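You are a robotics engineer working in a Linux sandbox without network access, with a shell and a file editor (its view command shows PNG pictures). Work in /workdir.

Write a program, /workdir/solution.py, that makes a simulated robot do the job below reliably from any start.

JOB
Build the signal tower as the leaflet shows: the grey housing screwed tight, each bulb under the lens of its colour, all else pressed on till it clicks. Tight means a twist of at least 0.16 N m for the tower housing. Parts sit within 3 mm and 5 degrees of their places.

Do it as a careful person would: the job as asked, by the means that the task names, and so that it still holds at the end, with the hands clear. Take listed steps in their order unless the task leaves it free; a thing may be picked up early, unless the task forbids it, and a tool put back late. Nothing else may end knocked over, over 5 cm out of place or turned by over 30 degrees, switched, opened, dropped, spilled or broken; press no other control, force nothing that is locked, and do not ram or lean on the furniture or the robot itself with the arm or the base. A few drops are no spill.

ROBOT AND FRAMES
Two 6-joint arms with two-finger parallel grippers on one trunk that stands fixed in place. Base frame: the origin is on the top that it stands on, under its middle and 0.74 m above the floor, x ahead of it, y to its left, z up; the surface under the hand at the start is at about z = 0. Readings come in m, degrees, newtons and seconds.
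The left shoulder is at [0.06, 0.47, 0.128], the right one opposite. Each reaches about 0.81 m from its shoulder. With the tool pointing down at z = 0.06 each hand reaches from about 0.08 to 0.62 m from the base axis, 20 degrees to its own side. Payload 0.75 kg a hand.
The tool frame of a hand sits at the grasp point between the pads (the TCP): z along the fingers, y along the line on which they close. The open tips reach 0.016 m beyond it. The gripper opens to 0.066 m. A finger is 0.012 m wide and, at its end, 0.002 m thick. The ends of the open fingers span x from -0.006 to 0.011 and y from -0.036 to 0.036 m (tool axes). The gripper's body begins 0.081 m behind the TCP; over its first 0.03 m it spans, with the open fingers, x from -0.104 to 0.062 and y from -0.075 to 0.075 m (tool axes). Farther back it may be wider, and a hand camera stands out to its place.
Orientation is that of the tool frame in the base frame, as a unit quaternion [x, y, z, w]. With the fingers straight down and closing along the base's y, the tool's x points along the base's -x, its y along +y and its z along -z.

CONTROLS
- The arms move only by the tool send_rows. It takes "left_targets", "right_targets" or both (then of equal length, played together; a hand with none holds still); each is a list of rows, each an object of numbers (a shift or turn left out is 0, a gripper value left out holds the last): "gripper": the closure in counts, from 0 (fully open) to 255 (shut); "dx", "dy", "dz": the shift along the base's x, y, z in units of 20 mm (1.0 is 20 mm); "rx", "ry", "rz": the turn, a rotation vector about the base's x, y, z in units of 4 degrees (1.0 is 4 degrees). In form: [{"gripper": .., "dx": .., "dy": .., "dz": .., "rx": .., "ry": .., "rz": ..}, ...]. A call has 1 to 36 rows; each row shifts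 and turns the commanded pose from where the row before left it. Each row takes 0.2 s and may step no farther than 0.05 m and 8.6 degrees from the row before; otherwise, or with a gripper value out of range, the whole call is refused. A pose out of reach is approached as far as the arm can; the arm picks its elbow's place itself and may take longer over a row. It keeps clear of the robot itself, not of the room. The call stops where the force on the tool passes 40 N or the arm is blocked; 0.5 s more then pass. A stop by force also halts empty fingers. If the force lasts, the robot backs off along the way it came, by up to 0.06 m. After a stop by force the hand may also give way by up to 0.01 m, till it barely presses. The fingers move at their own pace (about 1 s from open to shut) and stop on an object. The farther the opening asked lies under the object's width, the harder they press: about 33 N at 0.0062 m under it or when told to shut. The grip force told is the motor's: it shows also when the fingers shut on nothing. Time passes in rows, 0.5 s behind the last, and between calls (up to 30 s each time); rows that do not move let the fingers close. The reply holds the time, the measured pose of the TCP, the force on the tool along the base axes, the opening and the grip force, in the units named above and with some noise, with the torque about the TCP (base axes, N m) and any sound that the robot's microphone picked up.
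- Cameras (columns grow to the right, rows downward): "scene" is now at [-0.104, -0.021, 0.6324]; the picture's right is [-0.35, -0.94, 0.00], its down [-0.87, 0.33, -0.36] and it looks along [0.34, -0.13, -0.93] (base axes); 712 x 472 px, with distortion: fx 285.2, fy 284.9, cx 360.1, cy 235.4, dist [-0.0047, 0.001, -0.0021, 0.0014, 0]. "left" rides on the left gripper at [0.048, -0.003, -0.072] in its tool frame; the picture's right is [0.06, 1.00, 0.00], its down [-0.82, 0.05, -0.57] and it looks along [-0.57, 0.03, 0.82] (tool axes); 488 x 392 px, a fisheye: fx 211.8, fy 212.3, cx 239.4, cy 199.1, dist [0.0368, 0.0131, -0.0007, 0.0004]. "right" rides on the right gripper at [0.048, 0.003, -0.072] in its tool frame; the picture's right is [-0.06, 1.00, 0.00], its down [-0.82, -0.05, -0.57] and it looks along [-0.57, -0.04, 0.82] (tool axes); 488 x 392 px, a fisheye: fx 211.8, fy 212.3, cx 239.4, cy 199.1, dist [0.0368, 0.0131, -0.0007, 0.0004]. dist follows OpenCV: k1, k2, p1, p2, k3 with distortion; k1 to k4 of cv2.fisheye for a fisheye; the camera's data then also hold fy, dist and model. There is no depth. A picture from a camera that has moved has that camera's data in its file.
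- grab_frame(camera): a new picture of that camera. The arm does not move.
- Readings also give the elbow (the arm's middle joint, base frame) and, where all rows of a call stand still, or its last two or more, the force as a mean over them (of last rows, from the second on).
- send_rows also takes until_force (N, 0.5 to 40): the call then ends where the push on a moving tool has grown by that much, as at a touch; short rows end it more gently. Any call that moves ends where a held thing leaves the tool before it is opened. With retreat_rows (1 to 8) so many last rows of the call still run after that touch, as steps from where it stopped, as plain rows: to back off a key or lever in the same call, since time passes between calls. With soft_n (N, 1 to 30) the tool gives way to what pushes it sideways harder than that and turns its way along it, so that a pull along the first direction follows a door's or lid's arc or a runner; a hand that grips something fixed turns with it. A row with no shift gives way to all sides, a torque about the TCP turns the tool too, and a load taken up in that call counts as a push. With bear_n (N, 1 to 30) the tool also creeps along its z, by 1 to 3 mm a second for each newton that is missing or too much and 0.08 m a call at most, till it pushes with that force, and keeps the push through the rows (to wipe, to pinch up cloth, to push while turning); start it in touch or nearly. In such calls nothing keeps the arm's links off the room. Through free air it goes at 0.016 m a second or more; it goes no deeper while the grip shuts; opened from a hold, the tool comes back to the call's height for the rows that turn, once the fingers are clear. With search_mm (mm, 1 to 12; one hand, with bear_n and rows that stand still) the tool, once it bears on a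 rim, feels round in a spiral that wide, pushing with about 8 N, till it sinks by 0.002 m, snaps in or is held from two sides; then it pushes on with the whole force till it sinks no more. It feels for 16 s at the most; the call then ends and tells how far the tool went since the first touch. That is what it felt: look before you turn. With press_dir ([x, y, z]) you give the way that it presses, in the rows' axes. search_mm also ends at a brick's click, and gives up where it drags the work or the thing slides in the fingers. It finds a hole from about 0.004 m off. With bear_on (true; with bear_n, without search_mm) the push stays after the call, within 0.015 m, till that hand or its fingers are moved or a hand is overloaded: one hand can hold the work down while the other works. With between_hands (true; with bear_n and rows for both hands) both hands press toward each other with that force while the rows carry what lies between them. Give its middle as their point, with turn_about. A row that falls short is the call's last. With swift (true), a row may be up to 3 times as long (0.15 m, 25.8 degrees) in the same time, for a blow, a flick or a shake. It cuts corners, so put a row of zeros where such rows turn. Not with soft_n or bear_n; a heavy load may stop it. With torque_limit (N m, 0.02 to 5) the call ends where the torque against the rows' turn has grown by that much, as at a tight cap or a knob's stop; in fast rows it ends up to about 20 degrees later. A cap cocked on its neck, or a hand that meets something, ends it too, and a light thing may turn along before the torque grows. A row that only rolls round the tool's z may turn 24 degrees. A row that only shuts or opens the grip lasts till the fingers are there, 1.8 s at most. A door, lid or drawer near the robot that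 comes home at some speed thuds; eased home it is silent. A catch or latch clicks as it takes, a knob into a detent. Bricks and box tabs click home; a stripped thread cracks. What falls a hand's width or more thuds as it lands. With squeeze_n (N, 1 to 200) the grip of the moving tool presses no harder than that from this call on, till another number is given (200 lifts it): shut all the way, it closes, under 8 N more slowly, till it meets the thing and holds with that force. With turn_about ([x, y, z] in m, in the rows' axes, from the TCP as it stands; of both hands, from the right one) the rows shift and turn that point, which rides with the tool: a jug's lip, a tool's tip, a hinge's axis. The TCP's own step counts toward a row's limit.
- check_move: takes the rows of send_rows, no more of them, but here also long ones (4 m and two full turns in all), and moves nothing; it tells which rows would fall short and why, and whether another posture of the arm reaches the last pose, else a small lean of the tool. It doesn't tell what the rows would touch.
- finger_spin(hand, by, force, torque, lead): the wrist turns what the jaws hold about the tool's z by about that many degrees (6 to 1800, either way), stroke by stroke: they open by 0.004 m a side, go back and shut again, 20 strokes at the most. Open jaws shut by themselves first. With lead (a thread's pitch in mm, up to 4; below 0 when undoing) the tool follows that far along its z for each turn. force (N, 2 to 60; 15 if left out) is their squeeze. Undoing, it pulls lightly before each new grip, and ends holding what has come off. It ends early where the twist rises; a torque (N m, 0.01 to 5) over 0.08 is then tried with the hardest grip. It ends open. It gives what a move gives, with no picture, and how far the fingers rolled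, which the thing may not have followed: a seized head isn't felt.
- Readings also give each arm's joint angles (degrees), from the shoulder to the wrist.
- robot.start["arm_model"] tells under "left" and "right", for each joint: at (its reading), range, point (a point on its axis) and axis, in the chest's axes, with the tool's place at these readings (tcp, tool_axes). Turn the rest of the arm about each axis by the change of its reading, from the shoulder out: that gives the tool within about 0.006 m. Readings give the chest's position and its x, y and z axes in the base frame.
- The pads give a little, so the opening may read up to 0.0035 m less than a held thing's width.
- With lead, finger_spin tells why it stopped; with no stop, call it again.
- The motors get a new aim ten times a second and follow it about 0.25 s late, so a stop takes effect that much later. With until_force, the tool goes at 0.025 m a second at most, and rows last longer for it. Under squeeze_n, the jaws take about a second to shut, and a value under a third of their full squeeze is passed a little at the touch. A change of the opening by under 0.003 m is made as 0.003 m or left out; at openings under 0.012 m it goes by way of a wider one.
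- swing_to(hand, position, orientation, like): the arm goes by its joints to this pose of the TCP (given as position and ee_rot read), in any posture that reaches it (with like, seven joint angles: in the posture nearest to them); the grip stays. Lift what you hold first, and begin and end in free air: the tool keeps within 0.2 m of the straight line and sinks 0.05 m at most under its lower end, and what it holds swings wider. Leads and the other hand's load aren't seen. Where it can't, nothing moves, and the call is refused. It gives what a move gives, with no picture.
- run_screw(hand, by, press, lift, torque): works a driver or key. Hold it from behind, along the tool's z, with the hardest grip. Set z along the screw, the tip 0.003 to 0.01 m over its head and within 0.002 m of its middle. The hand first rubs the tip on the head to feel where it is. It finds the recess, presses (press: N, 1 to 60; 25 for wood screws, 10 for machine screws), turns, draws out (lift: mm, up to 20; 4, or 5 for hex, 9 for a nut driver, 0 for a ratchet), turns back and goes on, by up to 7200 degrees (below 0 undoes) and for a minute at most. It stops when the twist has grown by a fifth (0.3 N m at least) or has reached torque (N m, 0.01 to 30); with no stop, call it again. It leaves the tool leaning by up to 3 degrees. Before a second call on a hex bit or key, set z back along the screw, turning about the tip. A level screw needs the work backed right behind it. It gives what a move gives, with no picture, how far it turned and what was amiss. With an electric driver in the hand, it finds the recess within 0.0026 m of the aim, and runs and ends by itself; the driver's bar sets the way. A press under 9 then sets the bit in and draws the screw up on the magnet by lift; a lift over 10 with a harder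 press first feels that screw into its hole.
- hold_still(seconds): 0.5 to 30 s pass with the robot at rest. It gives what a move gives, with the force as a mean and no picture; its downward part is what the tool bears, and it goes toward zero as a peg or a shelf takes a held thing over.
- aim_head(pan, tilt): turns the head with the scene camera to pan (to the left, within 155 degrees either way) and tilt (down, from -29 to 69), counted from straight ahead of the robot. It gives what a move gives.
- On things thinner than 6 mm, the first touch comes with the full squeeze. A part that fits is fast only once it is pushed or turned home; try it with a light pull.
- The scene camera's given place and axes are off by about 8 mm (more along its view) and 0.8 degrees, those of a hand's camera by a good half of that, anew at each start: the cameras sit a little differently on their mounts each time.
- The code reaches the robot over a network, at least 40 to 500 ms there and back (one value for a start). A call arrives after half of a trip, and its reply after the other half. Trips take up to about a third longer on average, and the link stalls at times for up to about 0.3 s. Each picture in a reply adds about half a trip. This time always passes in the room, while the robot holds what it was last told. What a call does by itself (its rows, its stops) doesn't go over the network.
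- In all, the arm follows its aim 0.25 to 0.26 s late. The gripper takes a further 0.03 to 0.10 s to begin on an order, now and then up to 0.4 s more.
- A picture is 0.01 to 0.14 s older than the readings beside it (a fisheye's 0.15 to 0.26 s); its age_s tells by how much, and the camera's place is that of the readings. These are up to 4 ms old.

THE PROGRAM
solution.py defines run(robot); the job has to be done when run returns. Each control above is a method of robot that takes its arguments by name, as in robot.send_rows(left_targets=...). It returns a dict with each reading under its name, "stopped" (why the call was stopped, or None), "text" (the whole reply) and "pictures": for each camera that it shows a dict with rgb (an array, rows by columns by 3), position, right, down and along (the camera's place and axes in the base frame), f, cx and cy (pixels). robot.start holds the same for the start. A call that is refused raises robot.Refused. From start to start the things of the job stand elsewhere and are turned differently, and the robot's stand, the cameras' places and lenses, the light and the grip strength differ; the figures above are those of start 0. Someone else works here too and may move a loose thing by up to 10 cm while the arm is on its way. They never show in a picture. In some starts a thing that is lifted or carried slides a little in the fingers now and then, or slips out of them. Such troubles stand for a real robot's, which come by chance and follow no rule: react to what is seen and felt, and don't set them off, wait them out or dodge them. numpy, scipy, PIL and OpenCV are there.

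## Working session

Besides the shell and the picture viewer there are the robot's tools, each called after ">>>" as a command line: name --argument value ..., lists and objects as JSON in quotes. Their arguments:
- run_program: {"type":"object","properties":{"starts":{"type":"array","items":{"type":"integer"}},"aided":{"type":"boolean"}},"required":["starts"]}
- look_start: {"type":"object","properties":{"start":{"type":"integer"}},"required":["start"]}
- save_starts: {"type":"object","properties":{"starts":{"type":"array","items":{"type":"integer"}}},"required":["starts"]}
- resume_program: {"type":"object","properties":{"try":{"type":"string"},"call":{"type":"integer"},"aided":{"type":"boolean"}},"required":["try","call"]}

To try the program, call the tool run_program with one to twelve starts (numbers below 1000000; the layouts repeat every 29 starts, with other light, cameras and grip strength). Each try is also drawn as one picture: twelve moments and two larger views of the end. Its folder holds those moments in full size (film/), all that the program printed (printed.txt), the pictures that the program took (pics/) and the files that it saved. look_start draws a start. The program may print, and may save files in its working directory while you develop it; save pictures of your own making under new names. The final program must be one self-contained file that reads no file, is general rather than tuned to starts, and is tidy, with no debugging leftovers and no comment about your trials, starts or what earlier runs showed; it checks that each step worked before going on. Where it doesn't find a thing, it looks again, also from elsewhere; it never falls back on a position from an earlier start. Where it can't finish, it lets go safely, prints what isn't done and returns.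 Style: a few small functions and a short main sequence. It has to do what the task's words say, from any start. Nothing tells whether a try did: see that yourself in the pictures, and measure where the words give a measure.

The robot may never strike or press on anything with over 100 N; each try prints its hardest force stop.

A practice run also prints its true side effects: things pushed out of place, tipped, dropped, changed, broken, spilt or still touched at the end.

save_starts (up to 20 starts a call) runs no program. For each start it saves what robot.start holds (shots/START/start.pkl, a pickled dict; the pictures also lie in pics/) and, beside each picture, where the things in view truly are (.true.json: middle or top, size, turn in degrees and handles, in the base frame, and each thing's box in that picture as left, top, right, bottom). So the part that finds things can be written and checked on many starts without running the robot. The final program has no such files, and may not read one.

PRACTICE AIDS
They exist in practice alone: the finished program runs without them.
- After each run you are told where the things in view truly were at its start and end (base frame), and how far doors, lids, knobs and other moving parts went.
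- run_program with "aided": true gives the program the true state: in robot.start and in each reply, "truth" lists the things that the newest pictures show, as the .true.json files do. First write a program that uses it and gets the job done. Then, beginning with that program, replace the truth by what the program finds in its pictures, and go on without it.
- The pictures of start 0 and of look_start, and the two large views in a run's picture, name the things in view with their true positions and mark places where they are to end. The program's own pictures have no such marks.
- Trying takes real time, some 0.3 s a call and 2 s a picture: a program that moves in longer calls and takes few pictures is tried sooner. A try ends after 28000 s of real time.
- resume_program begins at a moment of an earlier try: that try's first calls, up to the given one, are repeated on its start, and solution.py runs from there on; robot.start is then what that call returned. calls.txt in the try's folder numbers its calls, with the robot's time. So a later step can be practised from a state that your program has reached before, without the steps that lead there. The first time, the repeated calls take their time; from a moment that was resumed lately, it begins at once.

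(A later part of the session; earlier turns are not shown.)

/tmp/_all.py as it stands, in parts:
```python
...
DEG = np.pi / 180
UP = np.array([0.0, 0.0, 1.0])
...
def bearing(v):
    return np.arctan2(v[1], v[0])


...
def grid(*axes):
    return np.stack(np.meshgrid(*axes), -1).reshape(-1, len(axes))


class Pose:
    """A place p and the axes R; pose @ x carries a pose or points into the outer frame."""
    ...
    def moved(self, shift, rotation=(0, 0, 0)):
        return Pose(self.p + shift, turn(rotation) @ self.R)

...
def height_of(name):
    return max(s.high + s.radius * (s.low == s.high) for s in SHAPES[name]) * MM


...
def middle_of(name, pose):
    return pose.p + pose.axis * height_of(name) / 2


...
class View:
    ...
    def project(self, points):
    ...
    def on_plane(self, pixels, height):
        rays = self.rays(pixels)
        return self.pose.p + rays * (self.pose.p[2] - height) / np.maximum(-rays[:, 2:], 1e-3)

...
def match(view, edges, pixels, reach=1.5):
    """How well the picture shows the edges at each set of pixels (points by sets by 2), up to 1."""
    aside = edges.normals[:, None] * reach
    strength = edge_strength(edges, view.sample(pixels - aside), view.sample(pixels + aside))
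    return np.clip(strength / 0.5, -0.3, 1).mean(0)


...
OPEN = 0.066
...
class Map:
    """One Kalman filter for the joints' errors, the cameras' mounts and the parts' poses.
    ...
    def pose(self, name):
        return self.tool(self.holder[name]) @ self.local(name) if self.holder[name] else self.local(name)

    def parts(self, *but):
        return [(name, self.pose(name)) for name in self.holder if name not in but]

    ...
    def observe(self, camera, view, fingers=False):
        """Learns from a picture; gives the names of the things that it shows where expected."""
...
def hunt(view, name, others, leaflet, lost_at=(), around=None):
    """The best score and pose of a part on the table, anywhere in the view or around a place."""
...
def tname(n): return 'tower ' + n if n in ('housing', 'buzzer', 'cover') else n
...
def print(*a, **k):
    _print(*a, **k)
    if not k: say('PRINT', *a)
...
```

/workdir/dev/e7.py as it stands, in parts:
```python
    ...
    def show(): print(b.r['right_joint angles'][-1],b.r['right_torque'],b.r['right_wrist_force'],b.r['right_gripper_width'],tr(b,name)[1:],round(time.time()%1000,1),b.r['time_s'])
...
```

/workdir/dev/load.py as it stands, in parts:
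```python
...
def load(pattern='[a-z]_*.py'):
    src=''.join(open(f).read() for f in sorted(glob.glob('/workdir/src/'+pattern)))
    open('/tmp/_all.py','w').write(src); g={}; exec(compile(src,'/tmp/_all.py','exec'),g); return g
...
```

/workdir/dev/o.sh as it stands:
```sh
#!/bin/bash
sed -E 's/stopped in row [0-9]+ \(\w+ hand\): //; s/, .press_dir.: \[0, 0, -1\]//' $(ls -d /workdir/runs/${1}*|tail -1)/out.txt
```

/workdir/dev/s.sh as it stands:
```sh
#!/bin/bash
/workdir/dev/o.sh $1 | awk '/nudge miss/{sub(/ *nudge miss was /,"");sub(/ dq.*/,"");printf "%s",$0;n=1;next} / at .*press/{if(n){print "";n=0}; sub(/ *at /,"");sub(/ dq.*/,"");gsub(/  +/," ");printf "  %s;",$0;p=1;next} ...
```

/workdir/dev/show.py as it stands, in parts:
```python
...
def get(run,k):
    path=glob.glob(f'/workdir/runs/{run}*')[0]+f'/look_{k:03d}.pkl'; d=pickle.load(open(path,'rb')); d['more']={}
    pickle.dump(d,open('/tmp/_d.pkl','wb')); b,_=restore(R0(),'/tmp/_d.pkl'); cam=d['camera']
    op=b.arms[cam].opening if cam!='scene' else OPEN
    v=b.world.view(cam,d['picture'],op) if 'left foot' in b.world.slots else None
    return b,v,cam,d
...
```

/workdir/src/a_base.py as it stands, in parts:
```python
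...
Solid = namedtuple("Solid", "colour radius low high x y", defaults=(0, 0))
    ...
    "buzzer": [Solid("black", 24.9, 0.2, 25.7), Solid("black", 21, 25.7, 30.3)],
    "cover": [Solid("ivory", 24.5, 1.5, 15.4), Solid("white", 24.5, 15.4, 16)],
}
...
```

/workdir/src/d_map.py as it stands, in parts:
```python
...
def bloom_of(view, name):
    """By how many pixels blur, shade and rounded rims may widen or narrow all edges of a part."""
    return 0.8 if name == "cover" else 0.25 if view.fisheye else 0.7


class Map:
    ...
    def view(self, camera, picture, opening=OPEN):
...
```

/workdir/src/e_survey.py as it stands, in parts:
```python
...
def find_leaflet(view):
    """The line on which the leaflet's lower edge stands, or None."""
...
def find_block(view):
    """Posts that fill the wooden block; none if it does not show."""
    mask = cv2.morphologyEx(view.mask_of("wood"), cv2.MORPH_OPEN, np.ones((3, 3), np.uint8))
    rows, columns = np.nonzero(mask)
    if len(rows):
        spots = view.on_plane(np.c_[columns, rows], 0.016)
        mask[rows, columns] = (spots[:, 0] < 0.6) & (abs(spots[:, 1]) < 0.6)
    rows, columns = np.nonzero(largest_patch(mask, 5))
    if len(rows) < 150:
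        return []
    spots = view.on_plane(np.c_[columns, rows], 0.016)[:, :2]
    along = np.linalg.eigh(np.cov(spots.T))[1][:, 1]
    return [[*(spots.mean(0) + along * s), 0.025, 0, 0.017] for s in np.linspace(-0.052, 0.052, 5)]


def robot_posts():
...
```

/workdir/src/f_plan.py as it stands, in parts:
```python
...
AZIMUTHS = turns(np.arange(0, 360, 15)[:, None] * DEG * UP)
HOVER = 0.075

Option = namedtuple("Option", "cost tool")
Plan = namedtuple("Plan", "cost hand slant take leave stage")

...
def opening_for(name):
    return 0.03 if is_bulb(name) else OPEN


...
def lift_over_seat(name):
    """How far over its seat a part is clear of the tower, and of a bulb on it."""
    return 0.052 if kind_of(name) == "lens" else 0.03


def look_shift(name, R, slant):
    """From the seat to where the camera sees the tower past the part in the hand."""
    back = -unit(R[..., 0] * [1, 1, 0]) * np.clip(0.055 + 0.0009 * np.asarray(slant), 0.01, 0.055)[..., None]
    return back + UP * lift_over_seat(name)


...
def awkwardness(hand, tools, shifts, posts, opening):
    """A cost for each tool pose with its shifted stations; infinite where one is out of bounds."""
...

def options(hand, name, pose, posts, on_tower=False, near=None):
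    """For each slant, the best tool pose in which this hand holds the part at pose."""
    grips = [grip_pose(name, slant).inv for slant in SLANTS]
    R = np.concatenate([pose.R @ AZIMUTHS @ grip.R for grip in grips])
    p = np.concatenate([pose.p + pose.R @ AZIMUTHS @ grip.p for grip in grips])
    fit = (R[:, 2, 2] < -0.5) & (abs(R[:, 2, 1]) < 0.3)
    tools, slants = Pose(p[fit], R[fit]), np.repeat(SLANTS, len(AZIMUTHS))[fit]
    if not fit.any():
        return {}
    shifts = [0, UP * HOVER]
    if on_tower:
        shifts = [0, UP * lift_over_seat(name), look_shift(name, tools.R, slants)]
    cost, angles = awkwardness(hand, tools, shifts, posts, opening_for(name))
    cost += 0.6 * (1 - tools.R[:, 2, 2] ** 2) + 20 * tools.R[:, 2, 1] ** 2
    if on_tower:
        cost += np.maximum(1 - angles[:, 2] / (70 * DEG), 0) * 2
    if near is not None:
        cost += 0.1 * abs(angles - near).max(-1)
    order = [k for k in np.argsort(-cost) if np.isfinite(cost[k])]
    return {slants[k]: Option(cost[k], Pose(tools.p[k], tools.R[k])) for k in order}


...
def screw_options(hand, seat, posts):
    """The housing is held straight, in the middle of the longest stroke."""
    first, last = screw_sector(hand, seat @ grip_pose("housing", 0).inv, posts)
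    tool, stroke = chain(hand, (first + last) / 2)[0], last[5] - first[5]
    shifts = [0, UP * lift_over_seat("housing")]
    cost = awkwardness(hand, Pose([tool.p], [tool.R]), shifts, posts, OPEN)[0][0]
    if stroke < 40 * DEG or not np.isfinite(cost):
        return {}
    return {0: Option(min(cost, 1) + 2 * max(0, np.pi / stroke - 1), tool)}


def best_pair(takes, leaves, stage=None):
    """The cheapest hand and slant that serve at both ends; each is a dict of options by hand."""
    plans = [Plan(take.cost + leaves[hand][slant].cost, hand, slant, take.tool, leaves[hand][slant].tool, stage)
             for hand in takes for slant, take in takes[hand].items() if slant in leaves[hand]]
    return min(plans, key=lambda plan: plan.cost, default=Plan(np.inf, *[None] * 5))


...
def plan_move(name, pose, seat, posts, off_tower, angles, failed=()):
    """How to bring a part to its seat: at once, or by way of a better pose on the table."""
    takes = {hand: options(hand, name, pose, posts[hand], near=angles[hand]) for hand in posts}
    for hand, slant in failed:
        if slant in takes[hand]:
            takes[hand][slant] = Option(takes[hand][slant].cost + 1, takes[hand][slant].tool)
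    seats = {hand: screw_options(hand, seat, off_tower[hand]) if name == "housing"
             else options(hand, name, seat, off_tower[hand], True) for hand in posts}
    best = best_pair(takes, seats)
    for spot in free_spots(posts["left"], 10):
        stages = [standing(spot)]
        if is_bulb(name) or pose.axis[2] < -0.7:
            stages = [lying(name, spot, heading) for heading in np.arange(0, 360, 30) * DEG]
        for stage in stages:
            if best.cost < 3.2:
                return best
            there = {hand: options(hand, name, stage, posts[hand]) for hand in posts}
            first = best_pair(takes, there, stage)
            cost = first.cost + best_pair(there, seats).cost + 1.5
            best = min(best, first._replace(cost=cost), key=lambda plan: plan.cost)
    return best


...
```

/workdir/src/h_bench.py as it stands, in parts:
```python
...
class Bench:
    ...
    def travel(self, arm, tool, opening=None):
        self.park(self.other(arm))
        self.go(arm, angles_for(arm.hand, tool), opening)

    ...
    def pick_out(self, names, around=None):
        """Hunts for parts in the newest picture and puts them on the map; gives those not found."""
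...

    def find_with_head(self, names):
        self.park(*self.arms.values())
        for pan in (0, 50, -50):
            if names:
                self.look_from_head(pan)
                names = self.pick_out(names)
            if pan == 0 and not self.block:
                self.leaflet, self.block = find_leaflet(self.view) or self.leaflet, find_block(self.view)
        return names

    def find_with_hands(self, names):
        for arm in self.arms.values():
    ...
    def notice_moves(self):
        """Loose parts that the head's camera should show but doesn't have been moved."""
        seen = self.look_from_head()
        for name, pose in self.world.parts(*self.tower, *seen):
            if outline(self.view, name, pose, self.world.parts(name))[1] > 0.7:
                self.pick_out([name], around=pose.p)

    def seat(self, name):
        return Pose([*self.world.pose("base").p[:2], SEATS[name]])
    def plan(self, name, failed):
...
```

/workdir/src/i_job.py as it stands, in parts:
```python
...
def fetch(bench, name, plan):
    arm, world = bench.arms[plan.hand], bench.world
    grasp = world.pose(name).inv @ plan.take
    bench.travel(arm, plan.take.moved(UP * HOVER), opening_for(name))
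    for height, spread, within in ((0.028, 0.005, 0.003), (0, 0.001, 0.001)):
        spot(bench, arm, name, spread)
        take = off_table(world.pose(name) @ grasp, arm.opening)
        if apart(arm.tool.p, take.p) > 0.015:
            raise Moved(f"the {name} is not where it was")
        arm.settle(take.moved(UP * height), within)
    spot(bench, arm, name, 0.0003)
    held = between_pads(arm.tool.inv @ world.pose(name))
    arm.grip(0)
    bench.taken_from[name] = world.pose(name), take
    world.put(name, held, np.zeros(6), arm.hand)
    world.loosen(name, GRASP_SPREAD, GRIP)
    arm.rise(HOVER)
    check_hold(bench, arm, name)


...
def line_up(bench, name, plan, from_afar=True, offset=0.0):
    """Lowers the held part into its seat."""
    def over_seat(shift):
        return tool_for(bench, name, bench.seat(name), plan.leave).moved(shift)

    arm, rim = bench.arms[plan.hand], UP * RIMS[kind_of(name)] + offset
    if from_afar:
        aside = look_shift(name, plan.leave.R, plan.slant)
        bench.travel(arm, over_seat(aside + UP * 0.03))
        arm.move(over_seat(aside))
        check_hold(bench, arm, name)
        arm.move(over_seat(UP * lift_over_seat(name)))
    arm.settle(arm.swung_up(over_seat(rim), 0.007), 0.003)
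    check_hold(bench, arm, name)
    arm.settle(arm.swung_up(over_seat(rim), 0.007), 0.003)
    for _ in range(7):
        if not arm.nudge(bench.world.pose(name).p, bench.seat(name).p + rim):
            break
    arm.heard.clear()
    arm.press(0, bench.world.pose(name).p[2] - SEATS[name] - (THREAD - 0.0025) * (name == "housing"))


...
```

```bash
cd /workdir && python3 - <<'E'
import re
p='src/a_base.py'; s=open(p).read()
s=s.replace('''"cover": [Solid("ivory", 24.5, 1.5, 15.4), Solid("white", 24.5, 15.4, 16)],''','''"cover": [Solid("ivory", 25, 1.5, 14.2), Solid("ivory", 23, 14.2, 16.5), Solid("white", 23, 16.5, 16.6)],''')
open(p,'w').write(s)
p='src/d_map.py'; s=open(p).read()
s=s.replace('''return 0.8 if name == "cover" else 0.25 if view.fisheye else 0.7''','''return 0.7 if not view.fisheye else 0.5 if name == "cover" else 0.25''')
open(p,'w').write(s)
E
python3 dev/t_survey.py "range(29)" 2>&1 | cut -c1-200; grep -n "LOOK" runs/027_start43/out.txt | tail -22 | cut -c1-150
```

```text
0 L 74 6 -1 w210|B 15|1.00/9|1.00/13|0.89/9|0.99/10|1.00/18|1.00/16|base 1.00 [ 0.18 -0.05] 0|0.98/20|1.00/21|1.00/16 3.6s
1 L 73 166 0 w368|B 12|0.95/11|0.91/6|0.98/11|1.00/13|0.97/15|0.99/6|base 1.00 [0.28 0.01] 0|0.90/14|1.00/14|0.97/10 3.2s
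2 L 73 -7 0 w210|B 11|0.92/16|0.98/10|0.99/11|0.99/13|1.00/18|1.00/12|base 1.00 [0.13 0.1 ] 0|0.91/16|0.99/14|1.00/16 4.3s
3 L 91 45 -1 w271|B 7|0.89/16|0.98/14|0.98/14|1.00/10|1.00/9|1.00/16|base 0.98 [0.28 0.01] 0|0.96/12|1.00/12|0.99/8 3.4s
4 L 59 5 1 w210|B 16|0.85/27|0.98/22|0.97/20|0.99/30|1.00/17|1.00/27|base 1.00 [0.24 0.04] 0|0.99/17|1.00/15|1.00/18 4.9s
5 L 105 -12 0 w211|B 15|0.95/11|0.97/16|0.97/17|0.97/15|1.00/12|1.00/11|base 1.00 [0.16 0.11] 0|0.98/15|1.00/17|1.00/15 3.4s
6 L 89 -10 -1 w210|B 3|0.95/6|0.98/4|0.99/6|0.94/3|1.00/4|1.00/4|base 1.00 [0.22 0.15] 0|0.96/2|0.99/5|0.99/6 3.7s
7 L 58 132 0 w340|B 19|0.97/19|0.96/12|0.95/26|0.93/16|0.99/25|1.00/26|base 1.00 [0.29 0.  ] 0|0.94/25|!yellow bulb 0.58/271|1.00/19 3.8s
8 L 89 10 0 w211|B 13|0.94/10|0.99/14|0.98/7|0.95/5|0.98/12|1.00/7|base 0.86 [ 0.08 -0.06] 0|0.93/8|0.98/10|0.99/8 3.3s
9 L 102 -2 -1 w210|B 11|0.95/10|0.98/10|1.00/8|1.00/11|1.00/8|1.00/12|base 1.00 [ 0.21 -0.05] 0|0.97/12|1.00/8|1.00/8 4.7s
10 L 89 -82 0 w283|B 4|0.99/9|0.97/6|0.93/7|0.97/10|1.00/9|1.00/9|base 1.00 [0.27 0.01] 0|0.98/8|1.00/4|0.98/9 3.4s
11 L 76 -12 -1 w210|B 13|0.87/14|0.99/12|0.97/11|0.95/13|0.99/17|1.00/12|base 1.00 [0.23 0.06] 0|0.99/15|0.99/25|1.00/23 3.5s
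12 L 74 10 1 w210|B 21|0.89/25|0.97/18|0.80/21|0.95/25|0.79/21|0.99/28|base 1.00 [0.19 0.03] 0|0.93/22|1.00/22|0.93/19 3.1s
13 L 86 -6 -1 w210|B 7|0.96/3|0.99/10|0.99/8|0.88/10|1.00/9|1.00/7|base 1.00 [0.23 0.16] 0|0.98/9|1.00/12|0.98/13 5.1s
14 L 74 0 0 w210|B 10|0.95/16|0.99/11|0.97/12|0.95/17|1.00/11|1.00/11|base 1.00 [0.18 0.1 ] 0|1.00/12|0.97/15|0.99/14 3.3s
15 L 81 -17 1 w210|B 10|0.97/9|0.98/13|0.98/9|0.99/12|0.99/15|1.00/6|base 1.00 [0.12 0.06] 0|0.97/4|1.00/5|0.99/4 3.2s
16 L 102 -14 -1 w212|B 12|0.90/16|0.96/16|0.99/21|0.97/17|1.00/10|1.00/16|base 1.00 [0.17 0.01] 0|0.97/14|1.00/14|1.00/15 4.3s
17 L 76 1 -1 w210|B 12|0.89/10|1.00/12|0.94/18|0.95/7|0.98/13|1.00/7|base 1.00 [0.23 0.05] 0|0.94/12|1.00/18|0.99/14 3.9s
18 L 59 -13 0 w210|B 24|0.93/14|0.96/24|0.97/22|0.95/29|1.00/22|1.00/26|base 1.00 [0.24 0.16] 0|0.97/31|1.00/21|0.98/33 3.9s
19 L 94 -24 0 w242|B 9|0.99/2|0.98/2|0.98/1|0.87/1|1.00/5|1.00/3|base 1.00 [0.27 0.1 ] 0|0.95/4|0.97/2|0.97/4 3.2s
20 L 70 100 1 w297|B 6|0.94/22|0.99/6|1.00/21|0.92/6|0.98/13|1.00/8|base 1.00 [ 0.18 -0.1 ] 0|0.92/11|0.98/5|0.98/12 4.3s
21 B 19|0.98/14|0.99/18|!red lens 0.00/999|0.98/15|1.00/18|1.00/15|base 1.00 [ 0.16 -0.01] 0|0.96/20|1.00/23|1.00/24 3.9s
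22 L 91 10 1 w210|B 21|0.90/13|0.96/15|0.93/12|0.88/14|1.00/13|1.00/11|base 1.00 [0.17 0.14] 0|0.97/15|0.99/12|1.00/15 4.3s
23 L 96 112 -1 w326|B 11|0.91/4|1.00/7|!red lens 0.50/6|0.99/8|1.00/9|1.00/2|base 1.00 [0.26 0.1 ] 0|0.98/6|0.95/9|0.99/8 3.8s
24 L 68 -19 0 w210|B 19|0.96/19|0.96/19|0.95/22|0.93/22|1.00/26|1.00/24|base 1.00 [0.29 0.11] 0|0.97/19|1.00/23|0.94/27 3.7s
25 L 105 15 0 w210|B 25|0.91/20|0.97/26|0.96/19|0.92/20|0.99/26|1.00/19|base 1.00 [0.16 0.09] 0|0.95/22|1.00/21|1.00/20 4.1s
26 L 97 1 1 w210|B 12|!green lens 0.67/6|1.00/5|1.00/4|0.97/4|1.00/5|1.00/2|base 1.00 [0.12 0.1 ] 0|0.99/7|1.00/6|1.00/10 4.4s
27 L 70 14 -1 w210|B 16|0.93/18|0.96/18|0.96/19|0.92/13|0.99/20|1.00/20|base 1.00 [0.14 0.05] 0|0.96/22|0.99/15|1.00/22 3.5s
28 L 85 -44 -3 w248|B 10|0.90/19|0.91/13|!red lens 0.08/11|0.90/16|0.99/14|0.98/17|base 0.97 [0.28 0.11] 0|0.96/9|1.00/12|1.00/13 3.6s
240:  #151 LOOK scene 0.2s gl:0.99[ 3.  -0.2 -0.7]tilt 0.1/0.0 rl:0.99 yl:0.99 hou:0.97 bas:0.99 buz:1.00 cov:1.00 rb:1.00
241:  #152 LOOK scene 0.2s gl:0.99[ 3.  -0.2 -0.8]tilt 0.1/0.0 rl:0.99 yl:0.99 hou:0.97 bas:0.99 buz:1.00 cov:1.00 yb:0.97[2.4 1.1 0. ]tilt 90.0/90.0 
243:  #153 LOOK scene 0.1s gl:0.99[ 3.  -0.2 -0.8]tilt 0.1/0.0 rl:0.99 yl:0.99 hou:0.97 bas:0.99 buz:1.00 cov:1.00 rb:1.00
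244:  #154 LOOK scene 0.2s gl:0.99[ 3.  -0.3 -0.8]tilt 0.1/0.0 rl:0.99 yl:0.99 hou:0.97 bas:0.99 buz:1.00 cov:1.00 yb:0.97[2.3 1.1 0. ]tilt 90.0/90.0 
246:  #155 LOOK scene 0.2s gl:0.99[ 3.  -0.3 -0.8]tilt 0.1/0.0 rl:0.99 yl:0.99 hou:0.97 bas:0.99 buz:1.00 cov:1.00 rb:1.00
247:  #156 LOOK scene 0.2s gl:0.99[ 3.  -0.3 -0.9]tilt 0.1/0.0 rl:0.99 yl:0.99 hou:0.97 bas:0.99 buz:1.00 cov:1.00 yb:0.97[2.3 1.1 0. ]tilt 90.0/90.0 
249:  #157 LOOK scene 0.2s gl:0.99[ 3.  -0.3 -0.9]tilt 0.1/0.0 rl:0.99 yl:0.99 hou:0.97 bas:0.99 buz:1.00 cov:1.00 rb:1.00
250:  #158 LOOK scene 0.2s gl:0.99[ 3.  -0.3 -0.9]tilt 0.1/0.0 rl:0.99 yl:0.99 hou:0.97 bas:0.99 buz:1.00 cov:1.00 yb:0.97[2.3 1.2 0. ]tilt 90.0/90.0 
252:  #159 LOOK scene 0.2s gl:0.99[ 3.  -0.3 -0.9]tilt 0.1/0.0 rl:0.99 yl:0.99 hou:0.97 bas:0.99 buz:1.00 cov:1.00 rb:1.00
253:  #160 LOOK scene 0.1s gl:0.99[ 3.  -0.3 -0.9]tilt 0.1/0.0 rl:0.99 yl:0.99 hou:0.97 bas:0.99 buz:1.00 cov:1.00 yb:0.97[ 2.3  1.2 -0. ]tilt 90.0/90
255:  #161 LOOK scene 0.1s gl:0.99[ 3.  -0.3 -0.9]tilt 0.1/0.0 rl:0.99 yl:0.99 hou:0.97 bas:1.00 buz:1.00 cov:1.00 rb:1.00
256:  #162 LOOK scene 0.1s gl:0.99[ 3.  -0.3 -0.9]tilt 0.1/0.0 rl:0.99 yl:0.99 hou:0.97 bas:1.00 buz:1.00 cov:1.00 yb:0.97[2.3 1.2 0. ]tilt 90.0/90.0 
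258:  #163 LOOK scene 0.2s gl:0.99[ 3.  -0.3 -0.9]tilt 0.1/0.0 rl:0.99 yl:0.99 hou:0.97 bas:1.00 buz:1.00 cov:1.00 rb:1.00
259:  #164 LOOK scene 0.2s gl:0.99[ 3.  -0.2 -0.9]tilt 0.1/0.0 rl:0.99 yl:0.99 hou:0.97 bas:0.99 buz:1.00 cov:1.00 yb:0.97[2.3 1.2 0. ]tilt 90.0/90.0 
261:  #165 LOOK scene 0.1s gl:0.99[ 3.  -0.3 -0.9]tilt 0.1/0.0 rl:0.99 yl:0.99 hou:0.97 bas:0.99 buz:1.00 cov:1.00 rb:1.00
262:  #166 LOOK scene 0.2s gl:0.99[ 3.  -0.2 -0.9]tilt 0.1/0.0 rl:0.99 yl:0.99 hou:0.97 bas:0.99 buz:1.00 cov:1.00 yb:0.97[2.2 1.2 0. ]tilt 90.0/90.0 
264:  #167 LOOK scene 0.1s gl:0.99[ 3.  -0.2 -0.9]tilt 0.1/0.0 rl:0.99 yl:0.99 hou:0.97 bas:0.99 buz:1.00 cov:1.00 rb:1.00
265:  #168 LOOK scene 0.2s gl:0.99[ 3.  -0.2 -0.9]tilt 0.1/0.0 rl:0.99 yl:0.99 hou:0.97 bas:0.99 buz:1.00 cov:1.00 yb:0.97[2.2 1.3 0. ]tilt 90.0/90.0 
267:  #169 LOOK scene 0.2s gl:0.99[ 3.  -0.2 -0.9]tilt 0.1/0.0 rl:0.99 yl:0.99 hou:0.97 bas:0.99 buz:1.00 cov:1.00 rb:1.00
268:  #170 LOOK scene 0.2s gl:0.99[ 3.  -0.2 -0.9]tilt 0.1/0.0 rl:0.99 yl:0.99 hou:0.97 bas:0.99 buz:1.00 cov:1.00 yb:0.97[2.2 1.3 0. ]tilt 90.0/90.0 
270:  #171 LOOK scene 0.2s gl:0.99[ 3.  -0.2 -0.9]tilt 0.1/0.0 rl:0.99 yl:0.99 hou:0.97 bas:0.99 buz:1.00 cov:1.00 rb:1.00
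271:  #172 LOOK scene 0.1s gl:0.99[ 3.  -0.2 -0.9]tilt 0.1/0.0 rl:0.99 yl:0.99 hou:0.97 bas:0.99 buz:1.00 cov:1.00 yb:0.97[2.2 1.3 0. ]tilt 90.0/90.0 
```

```bash
cd /workdir && cat > dev/blk.py <<'E'
import sys
exec(open('dev/show.py').read().split("if __name__")[0])
b,v,cam,d=get('027_start43',170); w=b.world
c=v.project(np.array([0.27,0.27,0.01])); S=800; sc=7; M=np.array([[sc,0,S/2-c[0]*sc],[0,sc,S/2-c[1]*sc]])
im=cv2.warpAffine(d['picture']['rgb'][...,::-1].copy(),M,(S,S),flags=cv2.INTER_CUBIC)
A=np.linspace(0,6.3,40)
for x,y,r,lo,hi in b.block:
    for q in v.project(np.c_[x+r*np.cos(A),y+r*np.sin(A),0*A+0.016]): cv2.circle(im,tuple(np.round(q*sc+M[:,2]).astype(int).tolist()),1,(255,0,255),-1)
cv2.imwrite('v/a.png',im); print(np.array(b.block)[:,:2]*1e3,[(k,t['centre'],t['yaw']) for k,t in d['truth'].items() if 'bulb' in k])
import json
for s in range(29):
    T={t['name']:t for t in json.load(open(f'shots/{s}/pics/000_scene.true.json'))['things']}; B=T.get('bulb block')
    if not B: continue
    a=B['yaw']*DEG; R=np.array([[np.cos(a),np.sin(a)],[-np.sin(a),np.cos(a)]]); o=[]
    for n,t in T.items():
        q=abs(R@(np.array(t['centre'])-B['centre'])[:2])-[0.07,0.02]; g=np.linalg.norm(np.maximum(q,0))
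        if t is not B and g<0.03+0.025*('bulb' not in n): o.append('%s %d'%(n,g*1e3))
    print(s,B['centre'][:2],B['yaw'],o)
E
python3 dev/blk.py
```

```text
[[244.21 237.08]
 [249.16 262.6 ]
 [254.11 288.12]
 [259.06 313.65]
 [264.01 339.17]] [('green bulb', [0.17, 0.1, 0.077], -10.0), ('yellow bulb', [0.274, 0.255, 0.008], -54.0), ('red bulb', [0.364, 0.285, 0.008], -61.0), ('bulb block', [0.244, 0.281, 0.008], -101.0)]
0 [0.19, 0.165] -90.0 []
1 [0.29, 0.215] -90.0 []
2 [0.14, 0.315] -90.0 []
3 [0.29, 0.215] -90.0 []
4 [0.24, 0.265] -90.0 []
5 [0.19, 0.315] -90.0 []
6 [0.24, 0.365] -90.0 []
7 [0.29, 0.215] -90.0 []
8 [0.09, 0.165] -90.0 []
9 [0.24, 0.165] -90.0 []
10 [0.303, 0.235] -97.0 ['yellow bulb 23']
11 [0.24, 0.265] -90.0 []
12 [0.19, 0.265] -90.0 []
13 [0.24, 0.365] -90.0 []
14 [0.244, 0.281] -101.0 ['yellow bulb 14']
15 [0.14, 0.265] -90.0 []
16 [0.19, 0.215] -90.0 []
17 [0.24, 0.265] -90.0 []
18 [0.24, 0.365] -90.0 []
19 [0.29, 0.315] -90.0 []
20 [0.19, 0.115] -90.0 []
21 [0.19, 0.215] -90.0 []
22 [0.19, 0.365] -90.0 []
23 [0.29, 0.315] -90.0 []
24 [0.29, 0.315] -90.0 []
25 [0.19, 0.315] -90.0 []
26 [0.14, 0.315] -90.0 []
27 [0.14, 0.265] -90.0 []
28 [0.29, 0.315] -90.0 []
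```

View /workdir/v/a.png

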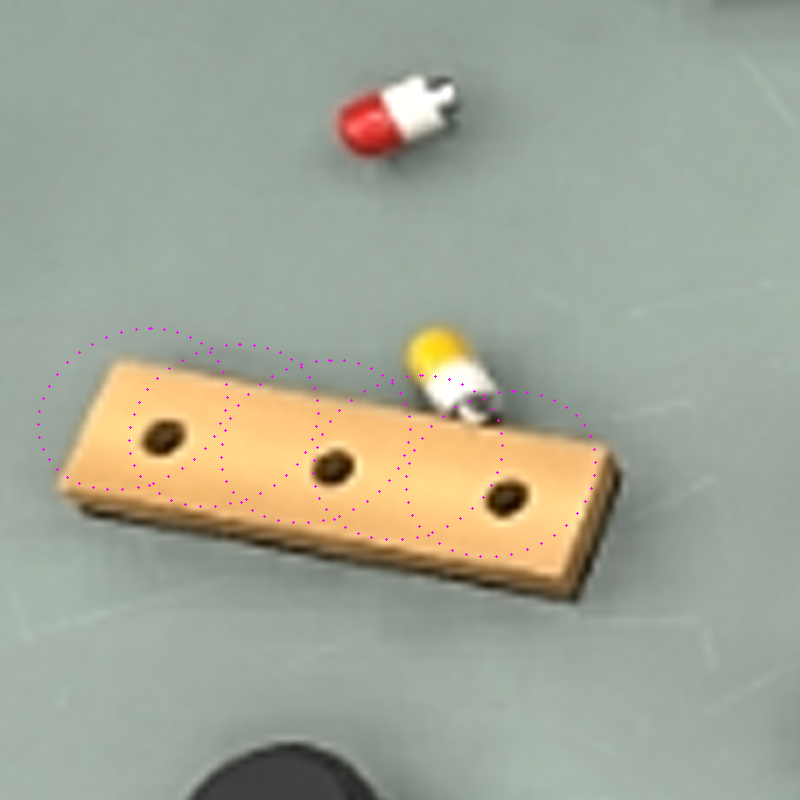

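```bash
cd /workdir && dev/s.sh 027_start73 | cut -c1-250; grep -B7 -A9 "yellow lens is not where" runs/027_start73/out.txt | grep -v miss | cut -c1-200
```

```text
PLAN housing at [249.8 183.8   0. ] left 0 cost 0.1 None 0.0s
[-0.5  0.5][ 0.3 -0.5]
  [0.2 0.6 5.9] tilt [-0.1 -0.2] press 0;
PLAN green bulb at [ 79.8 117.8   8. ] left -128 cost 4.3 [ 291.4 -165.1    8. ] 0.4s
PLAN green bulb at [ 290.  -163.4    8. ] right -52 cost 1.2 None 0.1s
[0.3 0.9][0.6 1. ][0.4 0.3]
  [ 0.6 -0.2 2.9] tilt [0.5 0.1] press 0;  [ 0.5 -0.2 1.8] tilt [0.5 0.2] press 8;  [ 0.6 -0.2 1.6] tilt [0.4 0.2] press 14; HEARD: snap  [0.6 0.1 0.4] tilt [0.4 0.2] press 20;  [0.6 0.1 0.5] tilt [0.4 0.1] press 5;
PLAN green lens at [  57.5 -230.8    0. ] right -15 cost 0.5 None 0.0s
[0.2 0.6][0.1 0.5]
  [-0. 0.3 3.8] tilt [0. 0.2] press 0;  [ 0.1 -0.1 1.8] tilt [0. 0.4] press 8;  [ 0.1 -0.2 1.6] tilt [0. 0.4] press 14;  [ 0.1 -0.4 1.5] tilt [-0. 0.5] press 20; HEARD: snap  [ 0.3 -0.3 0.9] tilt [0. 0.4] press 26;  [ 0.4 -0.3 0.9] tilt [0. 0.4] pres
PLAN yellow bulb at [  0.2 189.1   8. ] left -58 cost 1.5 None 0.0s
[ 0.1 -0.6][-0.2 -0.2]
  [-0.5 -0. 1.8] tilt [ 0.4 -0.5] press 0;  [-0.6 -0.2 1.6] tilt [ 0.4 -0.5] press 8; HEARD: snap  [-0.7 -0.2 0.9] tilt [ 0.3 -0.5] press 14;  [-0.7 -0.2 0.9] tilt [ 0.3 -0.5] press 5;
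PLAN yellow lens at [325.7 -22.9  -0. ] right -15 cost 0.2 None 0.1s
PRINT Mishap: the yellow lens is not where it was.
PLAN yellow lens at [287.5  62.6  -0. ] left 0 cost 0.1 None 0.0s
[-0.2 -0.5]
  [ 0. -0.3 2.1] tilt [ 0.1 -0.4] press 0;  [ 0. -0.3 2. ] tilt [ 0.1 -0.4] press 8;  [ 0.1 -0.2 1.8] tilt [-0. -0.5] press 14;  [ 0.1 -0.1 1.6] tilt [-0. -0.5] press 20; HEARD: snap  [-0.1 0.7 0.5] tilt [ 0. -0.7] press 26;  [0. 0.7 0.5] tilt [ 0. -
PLAN red bulb at [39.5 89.7  8. ] left 90 cost 5.4 [300.  -37.2   8. ] 0.5s
PLAN red bulb at [299.3 -36.1   8. ] left 58 cost 1.1 None 0.0s
[-0.1 -0.5][-0.2 -0.6][0.5 0.6][0.2 0.1]
  [0.2 0.1 6.5] tilt [ 0.2 -0.1] press 0;  [0.2 0. 6.4] tilt [ 0.3 -0.2] press 8;  [0.8 0.3 2.3] tilt [-0.1 -0.6] press 14; HEARD: snap  [ 0.6 -0.1 1.4] tilt [-0.1 -0.5] press 20;  [0.7 0. 1.4] tilt [-0.1 -0.5] press 5;
PLAN red lens at [214.3  94.7  -0. ] left 0 cost 0.3 None 0.1s
[-0.8 -0. ][-0.4 -0.3][-0.1 -0.2]
  [ 0.2 -0.7 3.6] tilt [ 0.1 -0.2] press 0;  [ 0.4 -0.5 1.7] tilt [ 0.3 -0.4] press 8; HEARD: snap  [ 0.3 -0. 0.7] tilt [ 0.3 -0.5] press 14;  [0.4 0.4 0.6] tilt [ 0.2 -0.7] press 5;
PLAN buzzer at [235.4 310.5   0. ] left 0 cost 0.3 None 0.0s
[-0.3 -0.2]
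  [ 0.2 -0.7 1.8] tilt [-0.1 -0.4] press 0;  [ 0.2 -0.7 1.7] tilt [-0.1 -0.4] press 8;  [ 0.3 -0.7 1.5] tilt [-0.1 -0.4] press 14; HEARD: snap  [ 0. -0.2 0.4] tilt [ 0. -0.4] press 20;  [ 0. -0.1 0.4] tilt [ 0.1 -0.6] press 5;
PLAN cover at [117.8 -71.4   0. ] right -30 cost 0.7 None 0.0s
PRINT Mishap: the cover is not where it was.
PLAN cover at [ 97.7 -69.5  24.5] right -45 cost 0.9 None 0.0s
PRINT Mishap: the cover is not where it was.
PLAN cover at [117.4 -72.   -0. ] right -30 cost 0.7 None 0.0s
[0.2 0.3]
  [-0.1 -0.1 4.4] tilt [0.1 0.3] press 0;  [ 0. -0.6 1.2] tilt [-0. 0.6] press 8;  [-0.2 -0.8 0.7] tilt [-0.1 0.7] press 14; HEARD: snap, pop  [-0. -1.6 -0.2] tilt [-0.1 0.9] press 20; HEARD: snap  [ 0. -1.4 -0.3] tilt [-0. 1.] press 5;  [120.4 45.6 
  #360 t725 l 2r press<press_on_top  F [-0.6  4.1 -1.8] Tz -0.03 w 0.0 the force on the tool passed its limit at 40 N (the readings are from after the 
  [119. 46.2 230.6] press 32;
PRINT The signal tower is built.
END real 2580
  #175 t370 r 20r follow<go  F [1.  2.4 0.6] Tz -0.03 w 65.6 
  #176 LOOK right 0.1s yl:0.93[ 0.1 -1.  -0.5]tilt 0.0/0.0 rl:0.89 bas:0.67 fin:0.95
  #177 t373 r 7r follow<move  F [-0.8 -2.4 -0.7] Tz 0.01 w 65.6 
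  #178 LOOK right 0.1s fin:0.85
PRINT Mishap: the yellow lens is not where it was.
  #179 t376 r 7r follow<move  F [3.8 5.7 0.7] Tz 0.02 w 65.6 
  #180 t381 r 20r follow<go  F [-0.3 -0.2 -2.8] Tz 0.00 w 65.6 
  #181 LOOK scene 0.2s gl:0.96 rl:0.93 yb:1.00[ 0.7 -1.4  1.6]tilt 0.2/0.0 rb:1.00 hou:0.93 bas:0.94 cov:1.00 buz:1.00
  #182 LOOK scene 0.2s gl:0.96 rl:0.93 yl:0.98[ 0.5 -0.4 -0.5]tilt 0.0/0.0 yb:1.00[ 0.8 -1.3  1.6]tilt 0.2/0.0 rb:1.00 hou:0.93 bas:0.94 cov:1.00 buz:1.00
PLAN yellow lens at [287.5  62.6  -0. ] left 0 cost 0.1 None 0.0s
  #183 t388 l 18r follow<go  F [ 1.8 -1.6  0.9] Tz 0.01 w 65.9 
```

```bash
cd /workdir && awk '/PLAN cover/{c++} c>=1&&c<=2' runs/027_start73/out.txt | grep -E "LOOK|PRINT|PLAN" | cut -c1-170; python3 dev/show.py 027_start73 "[311,313,315,332]" "cover" 2 450; cat > /tmp/t.py <<'E'
exec(open('dev/show.py').read().split("if __name__")[0])
for k in (318,319):
  try: b,v,cam,d=get('027_start73',k)
  except Exception as e: continue
  w=b.world; w.observe(cam,v)
  sc,p=hunt(v,'cover',w.parts('cover'),b.leaflet,b.lost_at['cover']); print(k,sc,p.p*1e3,p.axis,b.lost_at['cover'])
E
python3 /tmp/t.py
```

```text
PLAN cover at [117.8 -71.4   0. ] right -30 cost 0.7 None 0.0s
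  #311 LOOK right 0.2s rl:0.69 yl:0.87 gl:0.82 cov:0.92[ 0.7 -3.3 -1. ]tilt 0.0/0.0 buz:0.79[ 0.4 -1.  -0.4]tilt 0.5/0.0 hou:0.76 bas:0.88 fin:0.61
  #313 LOOK right 0.1s yl:0.88 gl:0.84 cov:0.72[ 1.1 -3.5 -1. ]tilt 0.0/0.0 hou:0.82 bas:0.87 fin:0.76
  #315 LOOK right 0.2s gl:0.92 yl:0.93 hou:0.58 bas:0.97 fin:0.94
PRINT Mishap: the cover is not where it was.
  #318 LOOK scene 0.1s rl:0.96 yl:0.97 gl:0.86 buz:0.99[ 0.4 -1.1 -0.4]tilt 0.5/0.0 hou:0.95 bas:0.94
  #319 LOOK scene 0.2s rl:0.96 yl:0.97 gl:0.86 buz:0.99[ 0.5 -1.2 -0.5]tilt 0.4/0.0 cov:0.89[-12.3   1.1  15.5]tilt 90.0/0.0 hou:0.95 bas:0.94
PLAN cover at [ 97.7 -69.5  24.5] right -45 cost 0.9 None 0.0s
  #321 LOOK right 0.1s yl:0.97 gl:0.99 fin:0.95
PRINT Mishap: the cover is not where it was.
  #324 LOOK scene 0.1s rl:0.95 yl:0.97 gl:0.86 buz:0.99[ 0.5 -1.2 -0.5]tilt 0.4/0.0 hou:0.95 bas:0.94
  #325 LOOK scene 0.2s rl:0.96 yl:0.97 gl:0.85 buz:0.99[ 0.5 -1.2 -0.5]tilt 0.4/0.0 hou:0.94 bas:0.94 cov:1.00[-0.6 -1.  -1. ]tilt 0.0/0.0
311 {'red lens': 0.69, 'yellow lens': 0.87, 'green lens': 0.82, 'cover': 0.9, 'buzzer': 0.79, 'housing': 0.76, 'base': 0.88}
313 {'yellow lens': 0.87, 'green lens': 0.84, 'cover': 0.84, 'housing': 0.82, 'base': 0.88}
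315 {'green lens': 0.92, 'yellow lens': 0.93, 'cover': 0.69, 'housing': 0.58, 'base': 0.97}
332 {'green lens': 0.96, 'yellow lens': 0.95, 'cover': 0.73, 'housing': 0.59, 'base': 0.9}
318 0.85 [118.53 -70.99  -0.  ] [0. 0. 1.] [array([ 0.12, -0.07,  0.01])]
319 0.85 [118.57 -71.01  -0.  ] [0. 0. 1.] [array([ 0.12, -0.07,  0.01])]
```

View /workdir/v/a.png

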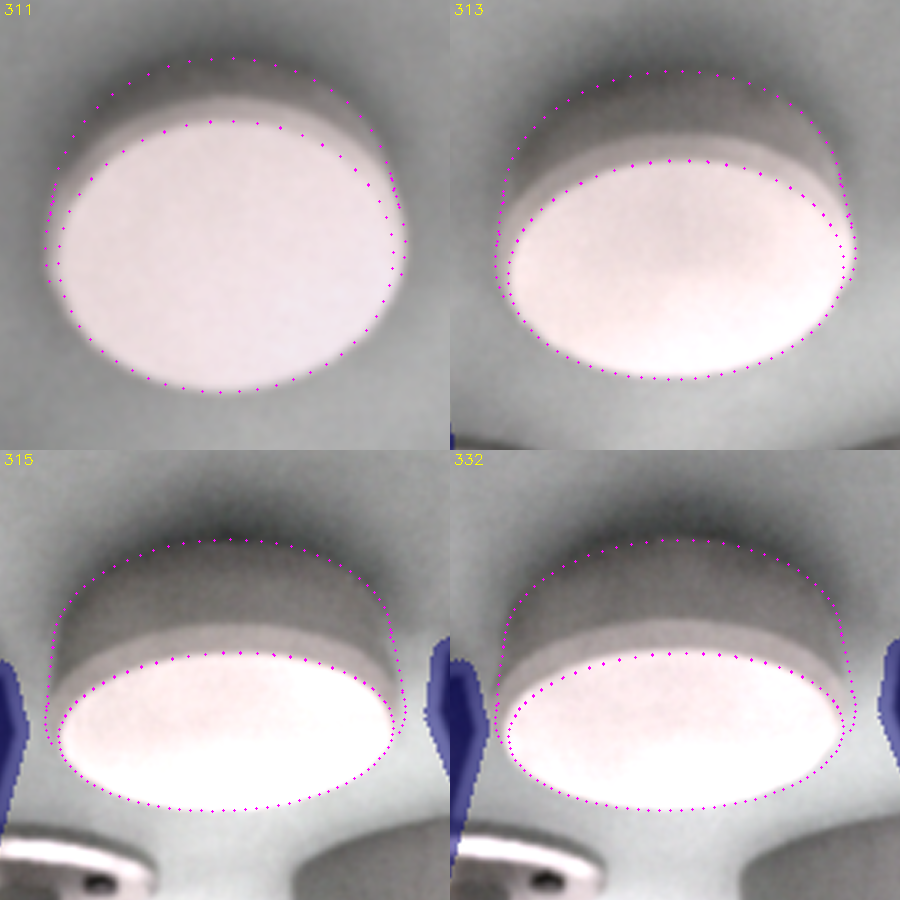

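```bash
cd /workdir && python3 - <<'E'
def sub(p,a,b,n=1):
    s=open(p).read(); assert s.count(a)>=1,(p,a); open(p,'w').write(s.replace(a,b))
p='src/e_survey.py'
sub(p,'''    """Posts that fill the wooden block; none if it does not show."""''','''    """Posts that fill the wooden block, and whether it shows in full."""''')
sub(p,'''    if len(rows) < 150:
        return []
    spots = view.on_plane(np.c_[columns, rows], 0.016)[:, :2]
    along = np.linalg.eigh(np.cov(spots.T))[1][:, 1]
    return [[*(spots.mean(0) + along * s), 0.025, 0, 0.017] for s in np.linspace(-0.052, 0.052, 5)]
''','''    if len(rows) < 150:
        return [], False
    spots = view.on_plane(np.c_[columns, rows], 0.016)[:, :2]
    axes = np.linalg.eigh(np.cov(spots.T))[1]
    places = spots.mean(0) + grid([-0.01, 0.01], np.linspace(-0.06, 0.06, 11)) @ axes.T
    return [[*place, 0.0115, 0, 0.017] for place in places], np.ptp(spots @ axes[:, 1]) > 0.128
''')
p='src/h_bench.py'
sub(p,'''            if pan == 0 and not self.block:
                self.leaflet, self.block = find_leaflet(self.view) or self.leaflet, find_block(self.view)
        return names
''','''            if pan == 0 and not self.block:
                self.leaflet = find_leaflet(self.view) or self.leaflet
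                self.place_block()
        return names
''')
sub(p,'''    def find_with_head(self, names):''','''    def place_block(self):
        posts, whole = find_block(self.view)
        if whole or not self.block:
            self.block = posts

    def find_with_head(self, names):''')
sub(p,'''                self.pick_out([name], around=pose.p)
''','''                self.pick_out([name], around=pose.p)
        self.place_block()
''')
p='src/f_plan.py'
sub(p,'''Option = namedtuple("Option", "cost tool")
Plan = namedtuple("Plan", "cost hand slant take leave stage")''','''Option = namedtuple("Option", "cost tool opening")
Plan = namedtuple("Plan", "cost hand slant take opening leave stage")''')
sub(p,'''def options(hand, name, pose, posts, on_tower=False, near=None):
    """For each slant, the best tool pose in which this hand holds the part at pose."""
''','''def options(hand, name, pose, posts, on_tower=False, near=None, opening=None):
    """For each slant, the best tool pose in which this hand holds the part at pose."""
    opening = opening or opening_for(name)
''')
sub(p,'''        shifts = [0, UP * lift_over_seat(name), look_shift(name, tools.R, slants)]
    cost, angles = awkwardness(hand, tools, shifts, posts, opening_for(name))''','''        aside = look_shift(name, tools.R, slants)
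        shifts = [0, UP * lift_over_seat(name), aside, aside + UP * RUN_IN]
    cost, angles = awkwardness(hand, tools, shifts, posts, opening)''')
sub(p,'''    return {slants[k]: Option(cost[k], Pose(tools.p[k], tools.R[k])) for k in order}
''','''    return {slants[k]: Option(cost[k], Pose(tools.p[k], tools.R[k]), opening) for k in order}


def grasps(hand, name, pose, posts, near, failed):
    """The options for picking a part up; in a tight spot the jaws open less and grip it higher."""
    found = options(hand, name, pose, posts, near=near)
    higher = pose.moved(pose.axis * height_of(name) / 9)
    for slant, tight in options(hand, name, higher, posts, near=near, opening=opening_for(name) - 0.007).items():
        if slant not in found or tight.cost + 1.2 < found[slant].cost:
            found[slant] = tight._replace(cost=tight.cost + 1.2)
    return {slant: option._replace(cost=option.cost + failed.count((hand, slant)))
            for slant, option in found.items()}
''')
sub(p,'''HOVER = 0.075
''','''HOVER, RUN_IN = 0.075, 0.025
''')
sub(p,'''np.pi / stroke - 1), tool)}''','''np.pi / stroke - 1), tool, OPEN)}''')
sub(p,'''    plans = [Plan(take.cost + leaves[hand][slant].cost, hand, slant, take.tool, leaves[hand][slant].tool, stage)
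             for hand in takes for slant, take in takes[hand].items() if slant in leaves[hand]]
    return min(plans, key=lambda plan: plan.cost, default=Plan(np.inf, *[None] * 5))''','''    plans = [Plan(take.cost + leave.cost, hand, slant, take.tool, take.opening, leave.tool, stage)
             for hand in takes for slant, take in takes[hand].items() if (leave := leaves[hand].get(slant))]
    return min(plans, key=lambda plan: plan.cost, default=Plan(np.inf, *[None] * 6))''')
sub(p,'''    takes = {hand: options(hand, name, pose, posts[hand], near=angles[hand]) for hand in posts}
    for hand, slant in failed:
        if slant in takes[hand]:
            takes[hand][slant] = Option(takes[hand][slant].cost + 1, takes[hand][slant].tool)
''','''    takes = {hand: grasps(hand, name, pose, posts[hand], angles[hand], failed) for hand in posts}
''')
p='src/i_job.py'
sub(p,'''bench.travel(arm, plan.take.moved(UP * HOVER), opening_for(name))''','''bench.travel(arm, plan.take.moved(UP * HOVER), plan.opening)''')
sub(p,'''over_seat(aside + UP * 0.03))''','''over_seat(aside + UP * RUN_IN))''')
E
grep -n "find_block" -r dev/*.py | cut -c1-120
cat > /tmp/t.py <<'E'
import re
exec(open('dev/show.py').read().split("if __name__")[0])
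for run in ('027_start43','027_start37','027_start73','024_start31','024_start44'):
  ks=[int(m[1]) for l in open(f'runs/{run}/out.txt') if (m:=re.match(r' *#(\d+) LOOK scene',l))]
  for k in ks[2:14:2]:
    b,v,cam,d=get(run,k); w=b.world; w.observe(cam,v); P,whole=find_block(v); T=d['truth']
    if 'bulb block' not in T: print(run,k,'hidden',whole); continue
    off=np.median([middle_of(n,p)[:2]-T[tname(n)]['centre'][:2] for n,p in w.parts() if tname(n) in T],axis=0)
    P=np.array(P); print(run,k,whole,(P[:,:2].mean(0)-off-T['bulb block']['centre'][:2])*1e3,'%.1f'%((np.degrees(bearing(P[-1]-P[1]))-T['bulb block']['yaw']+90)%180-90))
E
python3 /tmp/t.py
```

```text
dev/t_plan.py:19:    t=T.get('signal tower leaflet'); fixed=robot_posts()+[[b[0]+off[0],b[1]+off[1],*b[2:]] for b in fin
dev/t_survey.py:9:    L=find_leaflet(v); B=find_block(v); out=[]
027_start43 69 True [-1.66 12.7 ] -4.3
027_start43 120 True [-2.77  0.33] -0.7
027_start43 151 True [-2.95 -1.12] 0.4
027_start43 153 True [-3.11 -1.27] 0.4
027_start43 155 True [-3.27 -1.12] 0.4
027_start43 157 True [-3.29 -1.31] 0.2
027_start37 107 True [1.51 0.2 ] -1.0
027_start37 158 True [ 2.21 -0.38] -1.1
027_start37 208 True [ 1.55 -0.13] -0.8
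027_start37 274 True [ 2.25 -0.86] -1.0
027_start37 325 True [ 2.12 -0.85] -1.0
027_start37 446 True [-0.25 11.63] -7.5
027_start73 72 True [-0.76 -0.22] -0.7
027_start73 121 True [-1.57 -0.63] -0.1
027_start73 173 True [-1.66 -0.81] 0.1
027_start73 182 True [-1.67 -0.77] -0.2
027_start73 228 True [-1.6  -0.95] 0.1
027_start73 282 True [-1.22 -0.38] -0.6
024_start31 65 True [-0.31 -0.38] -1.5
024_start31 116 True [-0.45 -2.57] -1.5
024_start31 171 True [-0.31 -2.46] -1.4
024_start31 218 True [-0.71 -1.8 ] -1.8
024_start31 229 True [-0.94 -2.79] -1.7
024_start31 288 True [-0.75 -1.55] -1.4
024_start44 68 True [-1.13 -0.14] -0.3
024_start44 80 True [-1.23 -0.21] -0.3
024_start44 90 True [-1.23 -0.47] -0.4
024_start44 100 True [-1.22 -0.43] -0.3
024_start44 110 True [-1.25 -0.5 ] -0.3
024_start44 122 True [-1.28 -0.47] -0.3
```

```bash
cd /workdir && python3 - <<'E'
def sub(p,a,b,n=1):
    s=open(p).read(); assert s.count(a)>=1,(p,a); open(p,'w').write(s.replace(a,b))
p='src/e_survey.py'
sub(p,'''    axes = np.linalg.eigh(np.cov(spots.T))[1]
''','''    spreads, axes = np.linalg.eigh(np.cov(spots.T))
''')
sub(p,'''np.ptp(spots @ axes[:, 1]) > 0.128''','''np.sqrt(spreads)''')
E
python3 /tmp/t.py | awk 'NR%3==1 || / 446 /'
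```

```text
027_start43 69 [0.01 0.03] [-1.66 12.7 ] -4.3
027_start43 153 [0.01 0.04] [-3.11 -1.27] 0.4
027_start37 107 [0.01 0.04] [1.51 0.2 ] -1.0
027_start37 274 [0.01 0.04] [ 2.25 -0.86] -1.0
027_start37 446 [0.01 0.04] [-0.25 11.63] -7.5
027_start73 72 [0.01 0.04] [-0.76 -0.22] -0.7
027_start73 182 [0.01 0.04] [-1.67 -0.77] -0.2
024_start31 65 [0.01 0.04] [-0.31 -0.38] -1.5
024_start31 218 [0.01 0.04] [-0.71 -1.8 ] -1.8
024_start44 68 [0.01 0.04] [-1.13 -0.14] -0.3
024_start44 100 [0.01 0.04] [-1.22 -0.43] -0.3
```

```bash
cd /workdir && sed -i 's/print(run,k,whole,/print(run,k,whole*1e3,/' /tmp/t.py && python3 /tmp/t.py | awk 'NR%3==1 || / 446 /'; python3 - <<'E'
import sys; sys.path.insert(0,'dev'); from load import *
g=load('[a-e]_*.py'); globals().update(g)
o=[]
for s in range(29):
    st=pickle.load(open(f'shots/{s}/start.pkl','rb')); m=Map(st); v=m.view('scene',st['pictures']['scene']); o.append(find_block(v)[1]*1e3)
print(np.round(np.array(o).T,1))
E
```

```text
027_start43 69 [12.4  34.57] [-1.66 12.7 ] -4.3
027_start43 153 [12.65 41.24] [-3.11 -1.27] 0.4
027_start37 107 [12.47 40.54] [1.51 0.2 ] -1.0
027_start37 274 [12.47 40.5 ] [ 2.25 -0.86] -1.0
027_start37 446 [11.59 36.22] [-0.25 11.63] -7.5
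027_start73 72 [12.22 41.04] [-0.76 -0.22] -0.7
027_start73 182 [12.58 40.94] [-1.67 -0.77] -0.2
024_start31 65 [12.09 40.53] [-0.31 -0.38] -1.5
024_start31 218 [12.08 40.98] [-0.71 -1.8 ] -1.8
024_start44 68 [12.54 41.13] [-1.13 -0.14] -0.3
024_start44 100 [12.52 41.26] [-1.22 -0.43] -0.3
[[12.9 12.3 13.  12.6 13.3 12.5 12.9 12.1 12.1 12.4 12.2 12.6 12.7 12.8
  13.1 12.9 12.6 13.  13.1 12.8 13.  12.4 11.7 12.9 13.  12.  12.2 12.8
  11.7]
 [41.6 42.4 42.  40.4 41.7 40.8 41.  42.3 39.6 40.3 40.9 42.  40.3 41.3
  41.7 41.8 40.3 41.  42.4 40.6 40.6 39.8 40.4 40.5 42.1 40.4 40.7 41.9
  40.9]]
```

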